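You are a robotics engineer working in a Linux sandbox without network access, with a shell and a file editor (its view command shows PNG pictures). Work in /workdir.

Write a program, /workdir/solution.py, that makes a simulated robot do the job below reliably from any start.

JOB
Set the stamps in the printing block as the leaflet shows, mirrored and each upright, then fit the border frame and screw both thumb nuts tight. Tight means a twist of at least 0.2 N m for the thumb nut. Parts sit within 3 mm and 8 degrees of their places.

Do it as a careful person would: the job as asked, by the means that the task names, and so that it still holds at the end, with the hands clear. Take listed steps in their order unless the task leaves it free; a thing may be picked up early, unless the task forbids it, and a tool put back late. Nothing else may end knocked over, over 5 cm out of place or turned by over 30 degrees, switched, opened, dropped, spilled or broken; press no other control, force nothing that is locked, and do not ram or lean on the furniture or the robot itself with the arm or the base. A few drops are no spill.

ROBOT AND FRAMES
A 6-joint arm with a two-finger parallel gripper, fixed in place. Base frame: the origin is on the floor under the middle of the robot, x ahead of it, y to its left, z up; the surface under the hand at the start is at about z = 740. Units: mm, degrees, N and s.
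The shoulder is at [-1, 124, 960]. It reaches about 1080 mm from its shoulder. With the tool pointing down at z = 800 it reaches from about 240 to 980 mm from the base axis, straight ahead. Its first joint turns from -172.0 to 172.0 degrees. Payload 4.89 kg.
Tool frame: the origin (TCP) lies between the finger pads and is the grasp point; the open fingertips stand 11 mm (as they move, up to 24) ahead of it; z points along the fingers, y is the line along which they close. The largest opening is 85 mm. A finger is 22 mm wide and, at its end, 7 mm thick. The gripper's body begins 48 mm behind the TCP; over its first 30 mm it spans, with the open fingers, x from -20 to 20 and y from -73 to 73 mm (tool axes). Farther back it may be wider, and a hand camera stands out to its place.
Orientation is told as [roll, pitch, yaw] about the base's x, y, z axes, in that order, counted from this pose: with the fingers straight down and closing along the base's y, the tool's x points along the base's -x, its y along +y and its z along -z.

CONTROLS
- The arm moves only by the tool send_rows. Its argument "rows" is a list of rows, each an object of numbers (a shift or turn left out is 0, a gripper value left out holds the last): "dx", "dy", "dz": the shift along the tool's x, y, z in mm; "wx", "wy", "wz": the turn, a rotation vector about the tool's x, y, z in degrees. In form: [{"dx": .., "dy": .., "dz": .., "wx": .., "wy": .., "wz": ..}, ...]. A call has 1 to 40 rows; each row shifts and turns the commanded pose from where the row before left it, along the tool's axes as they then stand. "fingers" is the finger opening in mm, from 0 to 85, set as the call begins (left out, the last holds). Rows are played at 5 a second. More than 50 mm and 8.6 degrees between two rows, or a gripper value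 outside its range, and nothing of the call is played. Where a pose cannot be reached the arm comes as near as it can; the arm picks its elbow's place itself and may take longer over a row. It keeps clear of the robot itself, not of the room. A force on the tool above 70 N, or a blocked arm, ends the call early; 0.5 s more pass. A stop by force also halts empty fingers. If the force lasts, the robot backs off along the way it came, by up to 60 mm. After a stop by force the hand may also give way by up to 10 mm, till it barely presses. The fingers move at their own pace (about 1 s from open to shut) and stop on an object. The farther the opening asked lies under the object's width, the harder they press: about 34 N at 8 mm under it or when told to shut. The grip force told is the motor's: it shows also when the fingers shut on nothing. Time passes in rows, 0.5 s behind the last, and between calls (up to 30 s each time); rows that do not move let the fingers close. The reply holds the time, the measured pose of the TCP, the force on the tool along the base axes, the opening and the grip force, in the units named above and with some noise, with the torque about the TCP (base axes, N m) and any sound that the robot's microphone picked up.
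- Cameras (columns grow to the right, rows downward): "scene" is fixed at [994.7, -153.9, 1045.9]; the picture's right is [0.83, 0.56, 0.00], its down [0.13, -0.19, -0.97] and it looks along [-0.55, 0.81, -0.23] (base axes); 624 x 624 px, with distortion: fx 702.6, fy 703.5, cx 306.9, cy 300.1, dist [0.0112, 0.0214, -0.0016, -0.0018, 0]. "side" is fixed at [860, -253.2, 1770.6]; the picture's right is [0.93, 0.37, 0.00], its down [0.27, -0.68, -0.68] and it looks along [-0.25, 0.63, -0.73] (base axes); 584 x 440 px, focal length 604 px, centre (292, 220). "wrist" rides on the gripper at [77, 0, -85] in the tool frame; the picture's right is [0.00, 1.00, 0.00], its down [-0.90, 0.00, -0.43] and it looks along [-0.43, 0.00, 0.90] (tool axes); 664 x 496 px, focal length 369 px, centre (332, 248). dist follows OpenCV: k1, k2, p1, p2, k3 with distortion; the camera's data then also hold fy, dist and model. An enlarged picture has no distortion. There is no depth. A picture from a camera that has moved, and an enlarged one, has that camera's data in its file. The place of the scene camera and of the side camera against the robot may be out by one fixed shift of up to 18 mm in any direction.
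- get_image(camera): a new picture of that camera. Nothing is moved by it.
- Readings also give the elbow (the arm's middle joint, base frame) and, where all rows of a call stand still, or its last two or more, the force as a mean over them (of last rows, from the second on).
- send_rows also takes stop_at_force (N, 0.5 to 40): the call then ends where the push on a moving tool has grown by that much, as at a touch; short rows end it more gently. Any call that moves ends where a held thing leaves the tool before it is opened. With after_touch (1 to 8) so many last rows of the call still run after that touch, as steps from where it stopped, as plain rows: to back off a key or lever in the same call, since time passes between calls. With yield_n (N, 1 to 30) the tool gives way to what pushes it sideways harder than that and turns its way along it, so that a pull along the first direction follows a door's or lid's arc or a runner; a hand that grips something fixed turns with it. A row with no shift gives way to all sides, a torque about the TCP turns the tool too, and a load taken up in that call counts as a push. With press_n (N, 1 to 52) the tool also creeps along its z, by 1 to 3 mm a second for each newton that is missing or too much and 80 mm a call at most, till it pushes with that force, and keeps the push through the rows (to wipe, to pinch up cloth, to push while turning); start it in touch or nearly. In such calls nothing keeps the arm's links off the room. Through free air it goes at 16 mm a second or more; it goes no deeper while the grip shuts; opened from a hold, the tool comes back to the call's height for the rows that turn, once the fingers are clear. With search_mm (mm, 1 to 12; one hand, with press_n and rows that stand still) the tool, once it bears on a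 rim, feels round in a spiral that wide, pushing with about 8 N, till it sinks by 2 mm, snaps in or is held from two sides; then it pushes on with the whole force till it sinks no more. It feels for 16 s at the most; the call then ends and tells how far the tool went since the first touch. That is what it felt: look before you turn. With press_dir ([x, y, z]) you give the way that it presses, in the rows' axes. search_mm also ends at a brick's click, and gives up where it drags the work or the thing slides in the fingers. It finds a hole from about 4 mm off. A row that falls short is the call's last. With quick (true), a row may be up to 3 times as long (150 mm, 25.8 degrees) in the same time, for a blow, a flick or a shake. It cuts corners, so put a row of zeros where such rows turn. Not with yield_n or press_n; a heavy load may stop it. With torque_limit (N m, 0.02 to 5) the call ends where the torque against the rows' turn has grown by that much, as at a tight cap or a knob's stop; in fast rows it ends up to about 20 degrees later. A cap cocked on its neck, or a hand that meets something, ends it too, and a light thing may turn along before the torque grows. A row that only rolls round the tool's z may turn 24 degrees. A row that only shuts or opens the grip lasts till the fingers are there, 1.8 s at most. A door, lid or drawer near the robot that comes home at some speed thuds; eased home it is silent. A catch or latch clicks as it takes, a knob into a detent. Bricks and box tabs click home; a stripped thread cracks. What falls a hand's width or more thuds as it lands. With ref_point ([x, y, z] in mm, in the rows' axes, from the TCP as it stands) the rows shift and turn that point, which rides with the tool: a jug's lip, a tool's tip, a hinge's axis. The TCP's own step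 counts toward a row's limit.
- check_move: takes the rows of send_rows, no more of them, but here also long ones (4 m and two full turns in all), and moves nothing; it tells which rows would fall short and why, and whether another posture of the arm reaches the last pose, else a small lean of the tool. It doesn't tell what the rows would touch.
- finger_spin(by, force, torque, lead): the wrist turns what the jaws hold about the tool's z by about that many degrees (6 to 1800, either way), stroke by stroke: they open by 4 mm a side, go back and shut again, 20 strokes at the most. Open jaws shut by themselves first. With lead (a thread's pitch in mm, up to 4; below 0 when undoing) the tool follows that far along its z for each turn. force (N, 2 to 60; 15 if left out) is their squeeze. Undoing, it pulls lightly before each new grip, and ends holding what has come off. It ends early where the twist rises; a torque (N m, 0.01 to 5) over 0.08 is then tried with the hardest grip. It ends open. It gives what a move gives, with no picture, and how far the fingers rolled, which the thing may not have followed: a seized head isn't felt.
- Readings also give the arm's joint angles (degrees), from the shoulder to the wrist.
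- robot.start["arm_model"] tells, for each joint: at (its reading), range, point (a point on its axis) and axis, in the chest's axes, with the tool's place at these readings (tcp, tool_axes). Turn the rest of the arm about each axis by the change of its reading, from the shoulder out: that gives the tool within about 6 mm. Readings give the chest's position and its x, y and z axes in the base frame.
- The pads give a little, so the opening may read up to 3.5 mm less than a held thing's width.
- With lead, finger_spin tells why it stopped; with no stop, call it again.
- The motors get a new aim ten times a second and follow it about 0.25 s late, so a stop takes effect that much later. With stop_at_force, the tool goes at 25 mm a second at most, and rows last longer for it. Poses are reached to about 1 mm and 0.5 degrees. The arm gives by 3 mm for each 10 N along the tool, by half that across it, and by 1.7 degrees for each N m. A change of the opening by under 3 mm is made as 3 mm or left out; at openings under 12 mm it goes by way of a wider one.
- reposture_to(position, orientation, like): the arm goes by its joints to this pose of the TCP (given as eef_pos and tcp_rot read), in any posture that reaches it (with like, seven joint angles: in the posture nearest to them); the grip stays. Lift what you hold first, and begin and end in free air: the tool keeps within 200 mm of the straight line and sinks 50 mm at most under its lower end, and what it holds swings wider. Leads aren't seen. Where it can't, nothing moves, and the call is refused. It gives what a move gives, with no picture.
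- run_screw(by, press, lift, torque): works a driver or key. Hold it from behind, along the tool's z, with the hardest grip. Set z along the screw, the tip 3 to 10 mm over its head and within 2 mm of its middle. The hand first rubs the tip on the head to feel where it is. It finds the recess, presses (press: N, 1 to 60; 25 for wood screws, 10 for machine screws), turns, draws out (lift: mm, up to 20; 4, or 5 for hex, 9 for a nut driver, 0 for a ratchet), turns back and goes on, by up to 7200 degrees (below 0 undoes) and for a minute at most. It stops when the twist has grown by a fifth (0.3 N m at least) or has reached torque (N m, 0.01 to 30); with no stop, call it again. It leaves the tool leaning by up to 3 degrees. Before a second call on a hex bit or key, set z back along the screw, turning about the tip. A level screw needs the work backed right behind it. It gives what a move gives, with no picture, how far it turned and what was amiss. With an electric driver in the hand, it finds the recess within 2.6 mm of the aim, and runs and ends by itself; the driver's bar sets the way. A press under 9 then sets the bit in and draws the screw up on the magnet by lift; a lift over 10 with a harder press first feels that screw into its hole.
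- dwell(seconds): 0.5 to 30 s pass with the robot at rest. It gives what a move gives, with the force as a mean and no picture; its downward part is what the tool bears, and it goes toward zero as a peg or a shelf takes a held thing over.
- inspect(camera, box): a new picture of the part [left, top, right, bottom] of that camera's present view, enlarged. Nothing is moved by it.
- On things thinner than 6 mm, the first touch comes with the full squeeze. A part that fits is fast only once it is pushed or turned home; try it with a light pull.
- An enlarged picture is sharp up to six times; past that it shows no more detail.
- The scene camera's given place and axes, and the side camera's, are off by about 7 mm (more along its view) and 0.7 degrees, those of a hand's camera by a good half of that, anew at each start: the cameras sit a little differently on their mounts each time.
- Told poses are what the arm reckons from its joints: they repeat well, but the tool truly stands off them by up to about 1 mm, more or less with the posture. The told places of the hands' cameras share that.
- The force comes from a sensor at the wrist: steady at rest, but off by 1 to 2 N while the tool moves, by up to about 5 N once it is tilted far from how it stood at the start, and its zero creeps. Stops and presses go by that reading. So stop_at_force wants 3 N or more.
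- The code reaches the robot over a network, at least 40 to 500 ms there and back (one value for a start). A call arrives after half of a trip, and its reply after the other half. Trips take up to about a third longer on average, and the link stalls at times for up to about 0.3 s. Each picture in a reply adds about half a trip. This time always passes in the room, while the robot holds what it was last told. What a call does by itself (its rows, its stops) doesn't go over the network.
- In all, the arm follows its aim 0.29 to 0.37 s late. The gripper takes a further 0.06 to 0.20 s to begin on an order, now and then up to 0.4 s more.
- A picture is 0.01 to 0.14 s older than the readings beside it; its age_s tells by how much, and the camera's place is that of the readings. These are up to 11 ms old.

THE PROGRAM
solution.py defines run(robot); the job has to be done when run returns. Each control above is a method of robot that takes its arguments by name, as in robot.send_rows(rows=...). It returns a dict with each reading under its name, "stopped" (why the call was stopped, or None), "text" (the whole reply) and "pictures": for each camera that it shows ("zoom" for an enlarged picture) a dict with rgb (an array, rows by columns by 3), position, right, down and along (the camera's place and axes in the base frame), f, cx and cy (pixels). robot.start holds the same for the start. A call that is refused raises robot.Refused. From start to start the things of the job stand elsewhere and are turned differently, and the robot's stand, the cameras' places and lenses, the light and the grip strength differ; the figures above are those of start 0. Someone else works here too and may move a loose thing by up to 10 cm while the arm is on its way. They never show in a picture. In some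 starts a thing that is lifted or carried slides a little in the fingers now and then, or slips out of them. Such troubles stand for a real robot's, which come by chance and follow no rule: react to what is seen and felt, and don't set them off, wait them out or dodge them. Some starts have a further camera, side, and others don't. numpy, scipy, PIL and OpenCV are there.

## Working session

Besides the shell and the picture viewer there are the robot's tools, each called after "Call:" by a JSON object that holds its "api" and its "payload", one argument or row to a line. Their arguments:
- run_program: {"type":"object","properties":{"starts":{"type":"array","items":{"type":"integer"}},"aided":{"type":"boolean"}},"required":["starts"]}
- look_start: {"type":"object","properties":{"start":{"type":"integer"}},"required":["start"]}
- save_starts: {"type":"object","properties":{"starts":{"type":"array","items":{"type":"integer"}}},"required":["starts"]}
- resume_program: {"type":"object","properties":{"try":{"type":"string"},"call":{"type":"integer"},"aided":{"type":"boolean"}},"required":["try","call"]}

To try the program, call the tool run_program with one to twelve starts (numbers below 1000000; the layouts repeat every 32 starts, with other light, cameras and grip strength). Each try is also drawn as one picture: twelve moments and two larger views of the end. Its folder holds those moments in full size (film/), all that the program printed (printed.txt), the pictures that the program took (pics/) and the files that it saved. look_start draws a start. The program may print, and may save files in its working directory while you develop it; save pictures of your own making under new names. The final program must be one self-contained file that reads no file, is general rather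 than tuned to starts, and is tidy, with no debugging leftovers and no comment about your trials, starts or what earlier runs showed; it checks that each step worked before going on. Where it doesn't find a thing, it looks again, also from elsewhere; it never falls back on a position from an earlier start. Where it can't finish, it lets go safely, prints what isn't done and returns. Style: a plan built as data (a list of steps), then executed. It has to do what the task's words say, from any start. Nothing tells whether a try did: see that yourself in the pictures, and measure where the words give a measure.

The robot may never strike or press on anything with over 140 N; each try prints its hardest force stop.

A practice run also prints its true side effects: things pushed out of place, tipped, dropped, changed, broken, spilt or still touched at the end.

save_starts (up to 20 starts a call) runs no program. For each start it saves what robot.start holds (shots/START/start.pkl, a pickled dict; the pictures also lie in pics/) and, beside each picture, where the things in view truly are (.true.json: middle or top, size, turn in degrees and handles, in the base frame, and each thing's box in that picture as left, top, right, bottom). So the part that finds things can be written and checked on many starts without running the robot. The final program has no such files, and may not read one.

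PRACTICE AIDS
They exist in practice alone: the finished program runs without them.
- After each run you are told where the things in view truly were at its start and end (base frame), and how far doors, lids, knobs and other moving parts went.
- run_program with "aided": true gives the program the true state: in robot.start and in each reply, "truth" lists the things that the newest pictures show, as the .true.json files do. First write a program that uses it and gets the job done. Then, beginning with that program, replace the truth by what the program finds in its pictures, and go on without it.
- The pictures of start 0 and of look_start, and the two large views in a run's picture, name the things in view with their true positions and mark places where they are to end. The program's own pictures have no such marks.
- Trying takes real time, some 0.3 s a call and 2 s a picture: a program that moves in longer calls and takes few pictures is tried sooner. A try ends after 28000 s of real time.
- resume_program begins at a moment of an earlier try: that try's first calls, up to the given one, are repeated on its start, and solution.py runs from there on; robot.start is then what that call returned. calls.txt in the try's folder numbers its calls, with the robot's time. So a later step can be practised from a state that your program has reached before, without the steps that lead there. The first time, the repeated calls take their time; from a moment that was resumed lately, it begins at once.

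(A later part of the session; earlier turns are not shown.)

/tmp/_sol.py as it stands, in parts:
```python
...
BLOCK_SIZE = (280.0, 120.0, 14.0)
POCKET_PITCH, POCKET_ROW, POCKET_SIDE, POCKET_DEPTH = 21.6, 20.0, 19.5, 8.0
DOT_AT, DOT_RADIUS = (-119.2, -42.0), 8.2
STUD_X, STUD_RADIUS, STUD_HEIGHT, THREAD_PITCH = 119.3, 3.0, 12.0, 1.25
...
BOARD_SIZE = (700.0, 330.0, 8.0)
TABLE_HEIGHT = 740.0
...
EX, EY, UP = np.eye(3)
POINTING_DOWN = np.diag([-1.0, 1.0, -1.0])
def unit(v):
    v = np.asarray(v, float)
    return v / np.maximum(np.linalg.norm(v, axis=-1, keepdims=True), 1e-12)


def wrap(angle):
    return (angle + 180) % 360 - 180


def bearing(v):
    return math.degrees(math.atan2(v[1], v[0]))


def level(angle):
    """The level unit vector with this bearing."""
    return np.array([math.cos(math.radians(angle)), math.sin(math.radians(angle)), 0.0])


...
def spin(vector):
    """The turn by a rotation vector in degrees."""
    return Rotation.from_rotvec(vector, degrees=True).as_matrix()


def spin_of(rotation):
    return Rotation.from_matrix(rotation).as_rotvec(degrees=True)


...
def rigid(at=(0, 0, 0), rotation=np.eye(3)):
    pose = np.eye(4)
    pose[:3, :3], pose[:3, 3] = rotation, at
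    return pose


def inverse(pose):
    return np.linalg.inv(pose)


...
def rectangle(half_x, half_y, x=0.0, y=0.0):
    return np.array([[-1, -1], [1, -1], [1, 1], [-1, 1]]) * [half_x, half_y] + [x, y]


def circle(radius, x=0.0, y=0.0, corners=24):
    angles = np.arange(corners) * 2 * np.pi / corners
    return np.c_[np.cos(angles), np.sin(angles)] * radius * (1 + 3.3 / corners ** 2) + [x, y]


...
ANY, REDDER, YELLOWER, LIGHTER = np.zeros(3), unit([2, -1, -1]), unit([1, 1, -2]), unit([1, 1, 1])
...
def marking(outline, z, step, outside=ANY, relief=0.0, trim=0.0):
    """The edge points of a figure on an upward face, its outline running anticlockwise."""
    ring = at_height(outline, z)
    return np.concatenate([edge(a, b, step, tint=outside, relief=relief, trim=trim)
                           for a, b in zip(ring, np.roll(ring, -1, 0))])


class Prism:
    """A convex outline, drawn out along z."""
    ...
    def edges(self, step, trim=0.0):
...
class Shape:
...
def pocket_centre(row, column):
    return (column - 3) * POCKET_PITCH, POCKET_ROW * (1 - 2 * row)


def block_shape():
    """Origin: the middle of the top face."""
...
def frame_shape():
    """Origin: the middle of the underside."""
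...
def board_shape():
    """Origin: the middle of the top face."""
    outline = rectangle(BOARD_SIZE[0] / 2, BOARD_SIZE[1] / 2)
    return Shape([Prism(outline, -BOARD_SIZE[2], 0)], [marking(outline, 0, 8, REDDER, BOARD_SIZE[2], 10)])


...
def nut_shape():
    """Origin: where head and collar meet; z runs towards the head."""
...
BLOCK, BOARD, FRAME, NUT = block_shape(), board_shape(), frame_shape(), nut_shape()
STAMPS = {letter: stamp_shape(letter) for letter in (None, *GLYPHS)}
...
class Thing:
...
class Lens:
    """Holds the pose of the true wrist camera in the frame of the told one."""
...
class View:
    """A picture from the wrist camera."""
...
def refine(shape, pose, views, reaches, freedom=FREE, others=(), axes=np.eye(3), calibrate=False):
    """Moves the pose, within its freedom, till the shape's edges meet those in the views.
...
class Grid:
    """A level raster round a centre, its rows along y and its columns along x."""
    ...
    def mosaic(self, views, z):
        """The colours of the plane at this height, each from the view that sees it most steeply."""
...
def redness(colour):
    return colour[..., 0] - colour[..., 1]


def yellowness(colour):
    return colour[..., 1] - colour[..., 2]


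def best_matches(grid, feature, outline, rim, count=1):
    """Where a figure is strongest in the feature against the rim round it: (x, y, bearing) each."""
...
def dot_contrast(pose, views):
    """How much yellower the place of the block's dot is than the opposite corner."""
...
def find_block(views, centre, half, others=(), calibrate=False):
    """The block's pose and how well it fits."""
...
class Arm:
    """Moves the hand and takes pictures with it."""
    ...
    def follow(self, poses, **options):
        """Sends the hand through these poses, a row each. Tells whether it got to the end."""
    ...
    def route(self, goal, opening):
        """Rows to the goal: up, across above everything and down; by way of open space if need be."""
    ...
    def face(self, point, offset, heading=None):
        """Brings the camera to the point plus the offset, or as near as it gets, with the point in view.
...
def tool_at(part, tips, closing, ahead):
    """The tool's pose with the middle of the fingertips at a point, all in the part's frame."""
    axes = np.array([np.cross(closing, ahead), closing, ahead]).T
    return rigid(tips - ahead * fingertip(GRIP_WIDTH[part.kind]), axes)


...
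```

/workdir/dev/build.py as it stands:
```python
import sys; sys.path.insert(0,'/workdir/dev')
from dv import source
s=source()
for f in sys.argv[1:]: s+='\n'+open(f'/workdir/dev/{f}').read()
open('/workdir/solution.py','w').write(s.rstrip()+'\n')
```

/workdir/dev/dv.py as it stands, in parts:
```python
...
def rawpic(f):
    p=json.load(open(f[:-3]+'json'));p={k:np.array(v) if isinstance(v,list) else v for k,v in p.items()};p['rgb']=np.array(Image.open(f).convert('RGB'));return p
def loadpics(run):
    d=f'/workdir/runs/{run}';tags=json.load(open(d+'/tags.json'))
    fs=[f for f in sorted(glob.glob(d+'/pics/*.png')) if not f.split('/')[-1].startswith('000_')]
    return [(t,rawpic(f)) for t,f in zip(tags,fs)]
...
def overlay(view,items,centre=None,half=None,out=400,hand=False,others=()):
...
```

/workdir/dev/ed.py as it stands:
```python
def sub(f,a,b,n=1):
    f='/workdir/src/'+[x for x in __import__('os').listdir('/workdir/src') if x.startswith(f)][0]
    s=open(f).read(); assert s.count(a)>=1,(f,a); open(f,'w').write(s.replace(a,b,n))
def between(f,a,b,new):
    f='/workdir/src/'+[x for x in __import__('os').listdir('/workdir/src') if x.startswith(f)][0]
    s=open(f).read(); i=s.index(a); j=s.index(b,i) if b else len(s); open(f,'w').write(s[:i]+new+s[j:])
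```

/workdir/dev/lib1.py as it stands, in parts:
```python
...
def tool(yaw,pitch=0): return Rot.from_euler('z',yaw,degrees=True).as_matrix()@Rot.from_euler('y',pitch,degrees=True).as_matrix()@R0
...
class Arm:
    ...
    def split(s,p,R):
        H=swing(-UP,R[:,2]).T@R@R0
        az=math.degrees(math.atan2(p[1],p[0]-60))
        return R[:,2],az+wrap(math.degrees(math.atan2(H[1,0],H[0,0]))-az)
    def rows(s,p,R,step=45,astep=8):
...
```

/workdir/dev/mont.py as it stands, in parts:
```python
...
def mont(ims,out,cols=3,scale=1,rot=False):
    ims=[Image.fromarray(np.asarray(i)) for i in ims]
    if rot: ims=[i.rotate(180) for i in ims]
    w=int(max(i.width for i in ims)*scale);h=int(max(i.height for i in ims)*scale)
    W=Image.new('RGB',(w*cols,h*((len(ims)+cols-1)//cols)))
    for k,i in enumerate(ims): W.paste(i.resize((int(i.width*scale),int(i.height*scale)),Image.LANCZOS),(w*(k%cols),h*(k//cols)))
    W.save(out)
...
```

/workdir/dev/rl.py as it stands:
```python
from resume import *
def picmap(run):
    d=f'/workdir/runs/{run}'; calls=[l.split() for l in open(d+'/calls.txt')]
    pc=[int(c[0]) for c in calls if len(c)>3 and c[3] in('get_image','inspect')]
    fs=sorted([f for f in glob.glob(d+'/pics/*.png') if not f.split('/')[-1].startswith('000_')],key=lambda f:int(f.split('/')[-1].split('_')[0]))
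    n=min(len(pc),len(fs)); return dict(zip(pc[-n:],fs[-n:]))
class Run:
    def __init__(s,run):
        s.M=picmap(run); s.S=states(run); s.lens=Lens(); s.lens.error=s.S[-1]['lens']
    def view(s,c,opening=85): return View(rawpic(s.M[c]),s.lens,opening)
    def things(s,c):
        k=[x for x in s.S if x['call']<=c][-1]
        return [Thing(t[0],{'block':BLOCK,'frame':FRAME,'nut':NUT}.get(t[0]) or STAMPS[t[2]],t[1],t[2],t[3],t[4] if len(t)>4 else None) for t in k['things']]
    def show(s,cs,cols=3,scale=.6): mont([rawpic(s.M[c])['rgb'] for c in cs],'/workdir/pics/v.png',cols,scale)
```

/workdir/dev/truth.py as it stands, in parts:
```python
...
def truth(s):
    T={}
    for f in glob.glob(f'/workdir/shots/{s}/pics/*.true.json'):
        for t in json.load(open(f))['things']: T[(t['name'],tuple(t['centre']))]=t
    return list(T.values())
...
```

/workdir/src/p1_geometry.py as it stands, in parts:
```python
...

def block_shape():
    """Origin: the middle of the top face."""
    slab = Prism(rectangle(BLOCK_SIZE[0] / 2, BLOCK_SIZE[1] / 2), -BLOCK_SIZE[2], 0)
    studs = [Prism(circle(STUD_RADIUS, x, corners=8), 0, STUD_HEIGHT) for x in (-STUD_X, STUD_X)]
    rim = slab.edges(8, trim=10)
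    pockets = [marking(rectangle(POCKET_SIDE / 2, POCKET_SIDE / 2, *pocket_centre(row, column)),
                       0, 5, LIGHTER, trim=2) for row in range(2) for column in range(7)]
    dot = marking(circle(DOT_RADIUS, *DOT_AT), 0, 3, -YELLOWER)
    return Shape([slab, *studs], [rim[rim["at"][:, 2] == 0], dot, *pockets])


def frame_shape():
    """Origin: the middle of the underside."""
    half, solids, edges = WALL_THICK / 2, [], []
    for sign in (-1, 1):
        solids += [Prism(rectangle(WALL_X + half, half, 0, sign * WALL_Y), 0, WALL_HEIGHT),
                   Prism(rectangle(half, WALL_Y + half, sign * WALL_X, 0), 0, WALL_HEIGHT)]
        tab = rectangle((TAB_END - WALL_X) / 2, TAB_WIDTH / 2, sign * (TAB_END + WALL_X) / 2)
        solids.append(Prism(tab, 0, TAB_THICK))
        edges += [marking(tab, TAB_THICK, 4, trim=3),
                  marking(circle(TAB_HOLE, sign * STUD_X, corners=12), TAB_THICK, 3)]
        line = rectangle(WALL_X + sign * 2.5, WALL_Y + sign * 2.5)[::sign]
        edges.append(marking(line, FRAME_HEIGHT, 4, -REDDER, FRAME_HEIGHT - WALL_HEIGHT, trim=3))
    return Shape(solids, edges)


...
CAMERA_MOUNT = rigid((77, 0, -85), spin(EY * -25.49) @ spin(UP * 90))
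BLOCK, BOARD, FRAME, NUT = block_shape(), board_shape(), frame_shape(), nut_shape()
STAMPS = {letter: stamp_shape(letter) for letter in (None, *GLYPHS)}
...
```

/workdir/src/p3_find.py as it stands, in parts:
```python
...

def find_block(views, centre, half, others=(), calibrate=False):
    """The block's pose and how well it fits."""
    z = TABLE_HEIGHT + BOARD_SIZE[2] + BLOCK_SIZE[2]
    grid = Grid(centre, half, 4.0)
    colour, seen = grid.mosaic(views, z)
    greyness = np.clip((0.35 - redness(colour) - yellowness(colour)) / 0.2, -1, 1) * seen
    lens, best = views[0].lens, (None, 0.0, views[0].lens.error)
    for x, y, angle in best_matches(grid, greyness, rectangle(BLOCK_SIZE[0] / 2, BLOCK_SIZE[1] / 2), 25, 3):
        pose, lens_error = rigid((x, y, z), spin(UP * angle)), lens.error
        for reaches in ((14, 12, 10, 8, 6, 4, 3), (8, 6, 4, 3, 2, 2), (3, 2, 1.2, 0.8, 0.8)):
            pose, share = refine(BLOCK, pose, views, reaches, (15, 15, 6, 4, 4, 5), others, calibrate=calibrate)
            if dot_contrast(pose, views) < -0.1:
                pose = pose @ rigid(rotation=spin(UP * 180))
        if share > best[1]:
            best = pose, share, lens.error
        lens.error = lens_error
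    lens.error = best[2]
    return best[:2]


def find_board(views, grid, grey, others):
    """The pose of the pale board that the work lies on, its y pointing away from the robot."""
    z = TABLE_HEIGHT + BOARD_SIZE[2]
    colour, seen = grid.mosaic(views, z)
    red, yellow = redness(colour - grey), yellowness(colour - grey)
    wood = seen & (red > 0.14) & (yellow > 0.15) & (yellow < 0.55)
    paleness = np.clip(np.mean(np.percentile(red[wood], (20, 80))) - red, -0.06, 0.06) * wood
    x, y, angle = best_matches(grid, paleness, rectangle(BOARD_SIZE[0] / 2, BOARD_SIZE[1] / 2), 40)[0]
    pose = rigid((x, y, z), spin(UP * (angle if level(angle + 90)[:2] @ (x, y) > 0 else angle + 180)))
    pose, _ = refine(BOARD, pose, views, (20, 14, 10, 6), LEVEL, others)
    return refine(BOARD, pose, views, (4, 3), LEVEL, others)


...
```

View /workdir/pics/v.png

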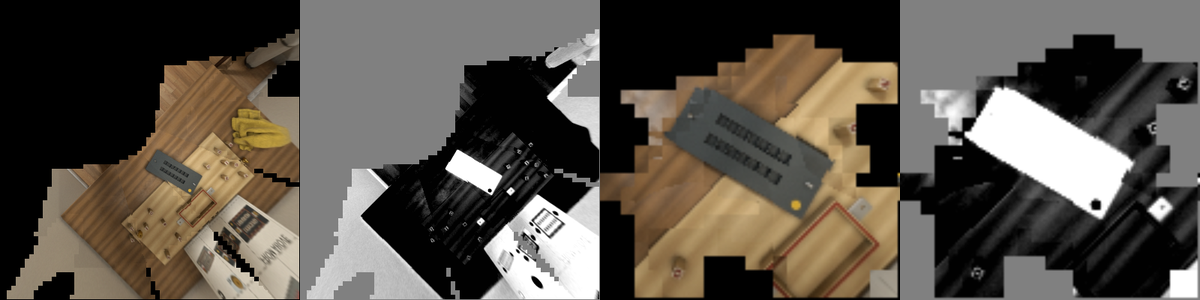

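```bash
cd /workdir/dev && python3 - <<'EOF'
from ed import *
between('p3','def find_block','def find_board','''def find_block(views, centre, half, calibrate=False):
    """The block's pose and how well it fits."""
    z, lens = TABLE_HEIGHT + BOARD_SIZE[2] + BLOCK_SIZE[2], views[0].lens
    grid = Grid(centre, half, 4.0)
    colour, seen = grid.mosaic(views, z)
    greyness = np.clip((0.35 - redness(colour) - yellowness(colour)) / 0.2, -1, 1) * seen

    def best_fit(guesses, stages):
        fits, lens_error = [], lens.error
        for pose in guesses:
            lens.error = lens_error
            for shape, reaches in stages:
                if dot_contrast(pose, views) < -0.1:
                    pose = pose @ rigid(rotation=spin(UP * 180))
                pose, share = refine(shape, pose, views, reaches, (15, 15, 6, 4, 4, 5), calibrate=calibrate)
            fits.append((pose, share, lens.error))
        pose, share, lens.error = max(fits, key=lambda fit: fit[1])
        return pose, share

    matches = best_matches(grid, greyness, rectangle(BLOCK_SIZE[0] / 2, BLOCK_SIZE[1] / 2), 25, 3)
    stages = [(BLOCK_RIM, (16, 12, 10, 8, 6, 4)), (BLOCK, (6, 4, 3, 2, 2)), (BLOCK, (3, 2, 1.2, 0.8, 0.8))]
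    pose, _ = best_fit([rigid((x, y, z), spin(UP * angle)) for x, y, angle in matches], stages)
    return best_fit([pose @ rigid(EX * POCKET_PITCH * k) for k in range(-3, 4)], stages[2:])  # the pockets repeat


''')
between('p1','def block_shape','def frame_shape','''def block_shape(plain=False):
    """Origin: the middle of the top face. A plain block has only its rim."""
    outline = rectangle(BLOCK_SIZE[0] / 2, BLOCK_SIZE[1] / 2)
    slab = Prism(outline, -BLOCK_SIZE[2], 0)
    if plain:
        return Shape([slab], [marking(outline, 0, 5, unit(REDDER + YELLOWER), BLOCK_SIZE[2], trim=10)])
    studs = [Prism(circle(STUD_RADIUS, x, corners=8), 0, STUD_HEIGHT) for x in (-STUD_X, STUD_X)]
    rim = slab.edges(8, trim=10)
    pockets = [marking(rectangle(POCKET_SIDE / 2, POCKET_SIDE / 2, *pocket_centre(row, column)),
                       0, 5, LIGHTER, trim=2) for row in range(2) for column in range(7)]
    dot = marking(circle(DOT_RADIUS, *DOT_AT), 0, 3, -YELLOWER)
    return Shape([slab, *studs], [rim[rim["at"][:, 2] == 0], dot, *pockets])


''')
sub('p1','BLOCK, BOARD, FRAME, NUT = block_shape(), board_shape(), frame_shape(), nut_shape()','BLOCK, BLOCK_RIM = block_shape(), block_shape(plain=True)\nBOARD, FRAME, NUT = board_shape(), frame_shape(), nut_shape()')
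EOF
cat > t13.py <<'EOF'
from rl import *
def sets(a):
    run,s=a.split(':'); s=int(s); lens=Lens()
    if run in('011','013'):
        P=loadpics(f'{run}_start{s}'); return s,[View(p,lens,85) for t,p in P if t=='coarse'],[View(p,lens,85) for t,p in P if t in('cal','calz')]
    R=Run(f'{run}_start{s}'); R.lens=lens; c=sorted(R.M); return s,[R.view(x) for x in c[:8]],[R.view(x) for x in c[8:20]]
for a in sys.argv[1:]:
    s,C,K=sets(a); t=[t for t in truth(s%32) if 'block' in t['name']][0]; t0=time.time()
    e=lambda p:f"{np.linalg.norm((p[:2,3]-t['centre'][:2])):.0f}mm {wrap(bearing(p[:,0])-t['yaw']):.0f}deg"
    p,q=find_block(C,(350,250),800); p2,q2=find_block(K,p[:3,3],260,calibrate=True); print(a,e(p),round(q,2),'|',e(p2),round(q2,2),round(time.time()-t0),end=' ;; ',flush=True)
EOF
export OMP_NUM_THREADS=1; (timeout 560 python3 t13.py 016:4 016:1 016:9 016:13 016:29 013:15 013:24 014:0 > /tmp/a.txt &  timeout 560 python3 t13.py 011:3 011:7 011:10 011:14 011:19 011:31 011:4 013:4 > /tmp/b.txt; wait); cat /tmp/a.txt /tmp/b.txt
cd ../runs; echo; grep -B6 "TROUBLE something" 016_start9/log.txt | cut -c1-150; grep -B17 "TROUBLE a part" 016_start9/log.txt | cut -c1-90 | awk '$6<0.75 || NR==1'
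```

```text
016:4 7mm 0deg 0.42 | 1mm 1deg 0.84 4 ;; 016:1 9mm 0deg 0.55 | 1mm 1deg 0.87 4 ;; 016:9 3mm 0deg 0.5 | 1mm 0deg 0.86 4 ;; 016:13 1mm -0deg 0.52 | 0mm 0deg 0.81 4 ;; 016:29 8mm 1deg 0.53 | 0mm 0deg 0.84 4 ;; 013:15 3mm 0deg 0.73 | 1mm -0deg 0.88 4 ;; 013:24 4mm 0deg 0.72 | 0mm -0deg 0.89 4 ;; 014:0 4mm -0deg 0.4 | 1mm 0deg 0.79 4 ;; 011:3 3mm -0deg 0.63 | 1mm -0deg 0.78 4 ;; 011:7 8mm -0deg 0.51 | 1mm 0deg 0.85 3 ;; 011:10 13mm -0deg 0.43 | 1mm 0deg 0.88 3 ;; 011:14 11mm -1deg 0.53 | 1mm -0deg 0.82 4 ;; 011:19 8mm 0deg 0.51 | 0mm -0deg 0.8 3 ;; 011:31 1mm 0deg 0.71 | 1mm 0deg 0.85 4 ;; 011:4 9mm 0deg 0.49 | 1mm 0deg 0.82 4 ;; 013:4 8mm -0deg 0.4 | 1mm 1deg 0.84 4 ;; 
800s #488 study stamp T -> T 0.98 [372.1 858.4 749.2] 90.00 0.55
800s #488 shift stamp T 58.87 tilt 10.00 10.00 to [238.9 736.  749. ] 90.00 open 28.00
809s #490 hover stamp T 0.92 [ 0.3 -0.5  0. ] 0.04
825s #500 grip 18.00 28.90 [0.6, 0.6, 1.2] [-0.3 -0.2  0.3 -0.   0.2 -0.2]
831s #503 hold stamp T 0.75 [ 3.   0.5 -4.8] [0.3 2.8 0.2] 18.00
837s #506 lowered [-0.4 -0.6  4.7] [1.1, 1.0, 1.0] stopped in row 4: the force on the tool changed by as much as was asked; the commanded pose now lie
837s #506 TROUBLE something is in the way where the stamp was to be set down
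2070s #1050 sits frame None 0.96 [ 0.3  0.1  0.7 -0.2 -0.  -0.2]
2070s #1050 sits nut None 0.00 [ 0. -0.  0.  0. -0.  0.]
```

```bash
cd /workdir/runs; awk '{c=substr($2,2)+0} c>1050 && c<=1118' 016_start9/log.txt | grep -v "sits stamp" | cut -c1-130; echo; awk '{c=substr($2,2)+0} c>=765 && c<=835' 016_start13/log.txt | grep -v -E "settled|hold" | cut -c1-105 | head -24; cd ../dev; python3 - <<'EOF'
from rl import *
R=Run('016_start9'); a=[c for c in sorted(R.M) if 1043<c<=1050]
Q=Run('016_start13'); b=[c for c in sorted(Q.M) if 700<c<=835]; print(b)
mont([rawpic(R.M[c])['rgb'] for c in a[:3]]+[rawpic(Q.M[c])['rgb'] for c in (b[-2],b[-1])]+[np.array(Image.open(sorted(glob.glob('../runs/016_start13/film/*'))[-1]).convert('RGB'))[:496,:664]],'/workdir/pics/v.png',3,.62)
EOF
```

```text
2110s #1095 block 0.68 [ 0.2  0.1 -0.   0.2  0.  -0. ]
2119s #1102 block 0.76 [ 0.  -0.1  0.1  0.1 -0.  -0. ]
2119s #1102 sits frame None 0.93 [ 0.2  0.   0.7 -0.3 -0.1 -0.1]
2119s #1102 sits nut None 0.00 [-0.  0.  0.  0. -0.  0.]
2119s #1102 spot nut None 0.72 [652.  440.8 775.8] 0.04
2119s #1102 spot nut None 0.70 [483.6 608.9 775.6] 0.06
2119s #1102 STEP screw the left thumb nut tight
2156s #1108 study nut None -> None 0.91 [651.8 440.5 775.9] 0.04 0.30
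2156s #1108 shift nut None 11.64 tilt 0.04 0.00 to [718.9 376.  757.2] 0.00 open 38.40
2165s #1110 hover nut None 0.91 [0.1 0.3 0.1] 0.14
2178s #1117 grip 26.40 29.10 [1.0, 4.2, 0.9] [-0.3 -0.  -0.2 -0.   0.   0. ]
2180s #1118 TROUBLE the nut slipped out of the fingers

1138s #768 block 0.68 [ 0.1 -0.1  0.  -0.1 -0.3 -0.1]
1138s #768 line up 32.50 [ 0.8  0.5 -0.2  0.  -0.3  0.1]
1142s #772 block 0.74 [-0.1 -0.1 -0.2 -0.   0.2  0.1]
1142s #772 line up 11.00 [-0.3  0.2 -0.9 -0.2  5.2 -0.1]
1149s #777 inserted 5.69 [-0.8, 0.1, 1.1] stopped in row 8: the force on the tool changed by as much as w
1151s #780 block 0.66 [-0.1  0.2  0.   0.1  0.1 -0. ]
1151s #780 line up 32.50 [-0.   0.7  0.3 -0.2 -4.6  0. ]
1159s #787 block 0.73 [ 0.1 -0.1  0.2 -0.  -0.   0. ]
1159s #787 line up 11.00 [-0.3  1.  -0.9 -0.   5.1 -0.2]
1164s #790 inserted 6.29 [-1.5, -0.4, 1.2] stopped in row 7: the force on the tool changed by as much as 
1166s #793 block 0.66 [-0.   0.2 -0.2 -0.   0.1 -0. ]
1166s #793 line up 32.50 [-0.  -0.5  0.9  0.  -4.9 -0.1]
1172s #799 block 0.74 [-0.2 -0.4 -0.   0.   0.1  0.1]
1172s #799 line up 11.00 [-0.4 -0.2 -0.4  0.1  2.7 -0.3]
1178s #803 inserted 5.68 [-0.7, 0.6, 1.7] stopped in row 8: the force on the tool changed by as much as w
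1180s #806 block 0.69 [ 0.1  0.4  0.3 -0.  -0.1 -0.1]
1180s #806 line up 32.50 [ 1.2 -0.4  0.5 -0.  -3.4  0.6]
1187s #812 block 0.73 [-0.1 -0.1 -0.   0.  -0.   0.1]
1187s #812 line up 11.00 [ 1.4 -0.4 -1.  -0.2  3.7 -0.2]
1192s #815 inserted 6.49 [-1.3, -0.2, 1.8] stopped in row 7: the force on the tool changed by as much as 
1194s #818 block 0.62 [ 0.1 -0.4 -0.3  0.  -0.3 -0.1]
1194s #818 line up 32.50 [-1.1  0.   0.1  0.1 -3.6 -0. ]
1201s #823 met [-0.9, 0.3, 0.9] [-1.8 -1.2 17.3]
1202s #826 block 0.64 [-0.1  0.3  0.1 -0.  -0.   0. ]
[701, 702, 708, 709, 713, 714, 717, 718, 723, 724, 726, 728, 730, 732, 742, 750, 752, 754, 756, 767, 768, 771, 772, 779, 780, 786, 787, 792, 793, 798, 799, 805, 806, 811, 812, 817, 818, 825, 826, 833, 834]
```

View /workdir/pics/v.png

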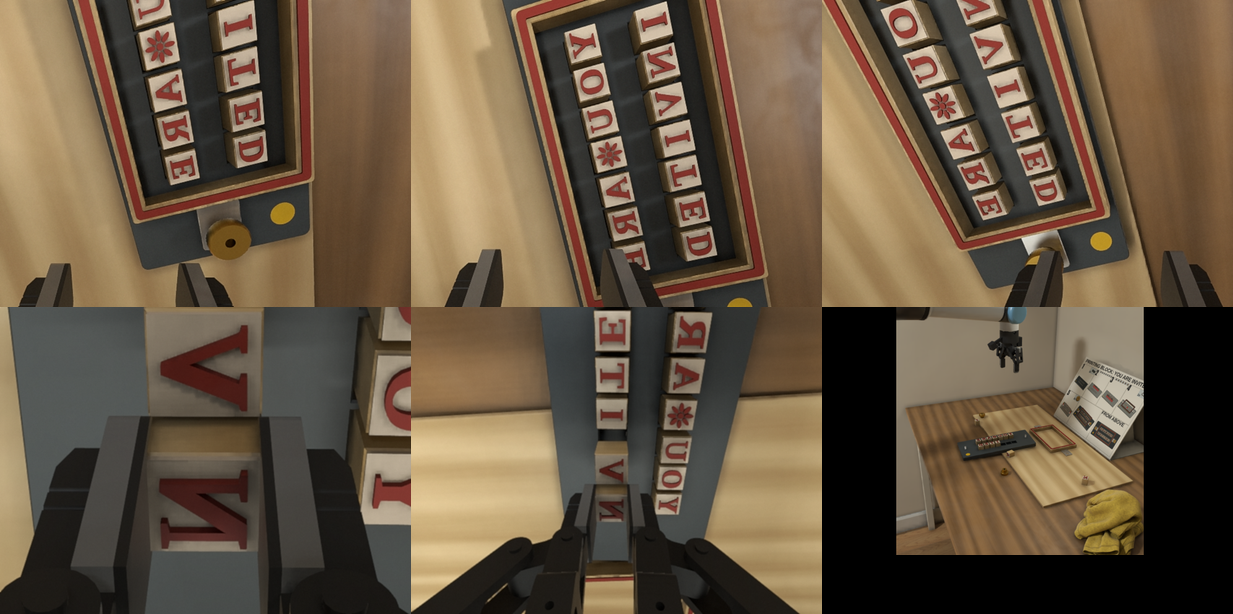

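```bash
cd /workdir/dev; cat > hs.py <<'EOF'
import sys,glob,re,numpy as np
np.set_printoptions(precision=1,suppress=True)
for d in sorted(glob.glob(f'/workdir/runs/{sys.argv[1]}*')):
    L=open(d+'/log.txt').read().split('\n'); A={'first':[],'low':[]}; big=[]
    for i,l in enumerate(L):
        if ' hold ' in l:
            v=np.array(re.findall(r'-?\d+\.\d*',l.split('[',1)[1]),float); w=l.split(); k='first' if ' grip ' in L[i-1] else 'low'
            A[k].append(v[[0,1,2,4]])
            if k=='first' and (abs(v[[0,2]]).max()>1.5 or abs(v[4])>2): big.append(f"{w[1]} {w[3][0]}{w[4][0]} {w[5]} {v[[0,2,4]]}")
    if A['first']: print(d[-7:],'med',np.median(A['first'],0),'mad',np.median(abs(A['first']-np.median(A['first'],0)),0),big)
EOF
python3 hs.py 016; python3 - <<'EOF'
from rl import *
R=Run('016_start13'); T=R.things(760); ims=[]
for c in (767,771):
    v=R.view(c,18); ax=v.tool[:3,:3]; p=Thing('stamp',STAMPS['N'],None,'N')
    for cl in(EY,-EY):
        E=v.tool@inverse(tool_at(p,np.zeros(3),cl,-UP))
        for oth in([],[t for t in T if t.step]):
            P,sh=refine(p.shape,E,[v],(3,2,1.5,1,1),(3,.5,1,1,5,1),oth,axes=ax)
            if sh>.6: print(c,len(oth),round(sh,2),ax.T@(P-E)[:3,3],ax.T@spin_of(P[:3,:3]@E[:3,:3].T)); ims+=[overlay(v,[(p.shape,P)])]*(not oth)
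mont(ims,'/workdir/pics/v.png',2,.8)
EOF
```

```text
_start1 med [ 0.3  0.  -0.1  0. ] mad [0.2 0.3 0.2 0.1] ['#314 sY 0.75 [-1.6 -0.1  1.2]', '#440 sY 0.82 [-2.6  7.7 15.3]', '#691 sN 0.99 [-5.5  8.2 -2.4]']
start13 med [ 0.3  0.  -0.4  0.2] mad [0.2 0.2 0.2 0.1] []
start29 med [ 0.5 -0.1 -1.1  0. ] mad [0.3 0.4 0.2 0.2] ['#175 sR 0.82 [ 1.  -1.7 -0.8]', '#329 sN 0.77 [-0.8  0.3 -9.4]']
_start4 med [ 0.4  0.  -0.2 -0.2] mad [0.1 0.2 0.1 0.1] []
_start9 med [ 0.4 -0.1 -0.7  0. ] mad [0.2 0.1 0.2 0.2] ['#503 sT 0.75 [ 3.  -4.8  2.8]', '#588 sT 0.97 [-2.1 -1.  -2.4]']
767 0 0.95 [-0.08 -0.   -0.75] [ 0.17  0.41 -0.09]
767 12 0.95 [-0.08 -0.   -0.75] [ 0.17  0.41 -0.09]
767 0 0.73 [-0.07  0.01 -0.81] [ 0.3   0.56 -0.03]
767 12 0.73 [-0.07  0.01 -0.81] [ 0.3   0.56 -0.03]
771 0 0.85 [-2.5   0.1   0.86] [ 0.1  -4.11  0.05]
771 12 0.93 [-0.22  0.02 -0.62] [ 0.15  0.23 -0.08]
771 0 0.64 [-2.54 -0.03  0.91] [-0.08 -4.    0.3 ]
771 12 0.69 [-0.44  0.04 -0.51] [ 0.19 -0.03  0.06]
```

View /workdir/pics/v.png

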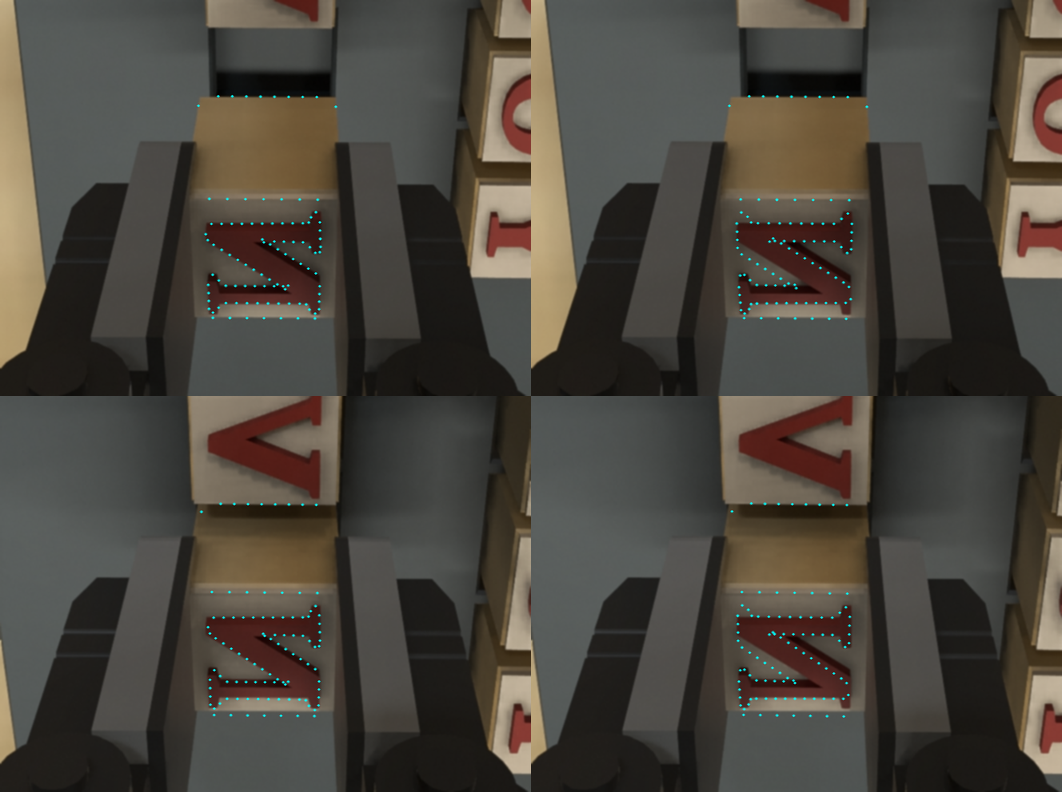

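```bash
cd /workdir && cat > dev/x_19.py <<'EOF'
def run(robot):
    a=Arm(robot); L=a.linkage
    g=rigid(L.base*[1,1,0]+430*level(85)+UP*1040,spin(UP*85)@POINTING_DOWN)
    P=a.route(g,85)+[g]; prev=a.aim; rows=[]
    for p in P:
        s=inverse(prev)@p; prev=p; rows.append(dict(zip(("dx","dy","dz","wx","wy","wz"),map(float,[*s[:3,3],*spin_of(s[:3,:3])]))))
    print(robot.check_move(rows=rows)['text'][:400])
    ok=a.follow(P,fingers=85.); print(ok,a.reading['text'][:600].replace('\n','; '))
EOF
python3 dev/build.py x_19.py
```

```text
(no output)
```

Call:
{"api": "run_program", "payload": {
  "starts": [19],
  "aided": true
}}

```text
start 19: the program ran to its end; ended at 2 s after 2 calls; force stops 0; side effects: none; picture: runs/017_start19/film.png
truly, at the start (base frame, mm): printing block middle [365.0, 568.0, 758.0], turned -158.0 degrees; letter y stamp middle [809.0, 454.0, 749.0], turned -128.0 degrees; letter o stamp middle [424.0, 924.0, 761.0], turned 117.0 degrees; letter u stamp middle [578.0, 513.0, 761.0], turned 24.0 degrees; flower stamp middle [213.0, 788.0, 761.0], turned -71.0 degrees; letter a stamp middle [395.0, 834.0, 761.0], turned -129.0 degrees; letter r stamp middle [545.0, 555.0, 761.0], turned 88.0 degrees; letter e stamp middle [728.0, 603.0, 761.0], turned -9.0 degrees; letter i stamp middle [521.0, 513.0, 761.0], turned -21.0 degrees; letter n stamp middle [666.0, 427.0, 761.0], turned 44.0 degrees; letter v stamp middle [267.0, 906.0, 761.0], turned 144.0 degrees; letter i stamp middle [315.0, 812.0, 761.0], turned 71.0 degrees; letter t stamp middle [238.0, 835.0, 761.0], turned 3.0 degrees; letter e stamp middle [366.0, 971.0, 761.0], turned -159.0 degrees; letter d stamp middle [793.0, 554.0, 761.0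], turned -124.0 degrees; border frame middle [567.0, 737.0, 756.0], turned -45.0 degrees
truly, at the end (base frame, mm): printing block middle [365.0, 568.0, 758.0], turned -158.0 degrees; letter y stamp middle [809.0, 454.0, 749.0], turned -128.0 degrees; letter o stamp middle [424.0, 924.0, 761.0], turned 117.0 degrees; letter u stamp middle [578.0, 513.0, 761.0], turned 24.0 degrees; flower stamp middle [213.0, 788.0, 761.0], turned -71.0 degrees; letter a stamp middle [395.0, 834.0, 761.0], turned -129.0 degrees; letter r stamp middle [545.0, 555.0, 761.0], turned 88.0 degrees; letter e stamp middle [728.0, 603.0, 761.0], turned -9.0 degrees; letter i stamp middle [521.0, 513.0, 761.0], turned -21.0 degrees; letter n stamp middle [666.0, 427.0, 761.0], turned 44.0 degrees; letter v stamp middle [267.0, 906.0, 761.0], turned 144.0 degrees; letter i stamp middle [315.0, 812.0, 761.0], turned 71.0 degrees; letter t stamp middle [238.0, 835.0, 761.0], turned 3.0 degrees; letter e stamp middle [366.0, 971.0, 761.0], turned -159.0 degrees; letter d stamp middle [793.0, 554.0, 761.0], turned -124.0 degrees; border frame middle [567.0, 737.0, 756.0], turned -45.0 degrees
would fall short: row 6 (row 6: the arm would meet the robot's body; short by 20.0 mm and 6.0 degrees; another posture of the arm reaches the last pose)
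False time_s: 2.1; eef_pos: [228.8, 344.3, 1072.0]; tcp_rot: [-0.2, -0.1, 36.1]; force: [0.1, 0.2, 0.5]; moment: [-0.01, 0.02, 0.0]; width: 85.1; grip_force: 0.0; joint angles: [43.6, -17.7, 0.0, 115.1, 97.5, 90.2, 7.5]; elbow: [-37.9, -84.0, 1364.9]; out of reach, approached as far as the arm can: row 6 (row 6: the arm would meet the robot's body; short by 20.0 mm and 6.0 degrees); joints allow a turn about the tool's z of: [160.0, -180.0]; chest position: [0.1, -0.1, 960.1]; chest axes: [[1.0, 0.0, 0.0], [0.0, 1.0, 0.0], [0.0, 0.0, 1.0]]
```

```bash
cd /workdir; ls; ls src dev; wc -l src/*
```

```text
dev
pics
runs
shots
solution.py
src
start0
summ.py
dev:
acc.pkl
build.py
cal.pkl
cal005.npy
d13.py
dv.py
ed.py
g.py
geo1.py
geo2.py
hs.py
lib0.py
lib1.py
log.txt
mont.py
partsa.pkl
partsb.pkl
resume.py
rl.py
room.pkl
sm.py
t1.py
t10.py
t11.py
t12.py
t13.py
t2.py
t3.py
t4.py
t5.py
t6.py
t7.py
t8.py
t9.py
truth.py
x_19.py
x_collect.py

src:
glyphs.txt
p1_geometry.py
p2_fit.py
p3_find.py
p4_arm.py
p5_bench.py
p6_grasp.py
p7_work.py
   34 src/glyphs.txt
  321 src/p1_geometry.py
  142 src/p2_fit.py
  304 src/p3_find.py
  309 src/p4_arm.py
  286 src/p5_bench.py
  149 src/p6_grasp.py
  358 src/p7_work.py
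 1903 total
```

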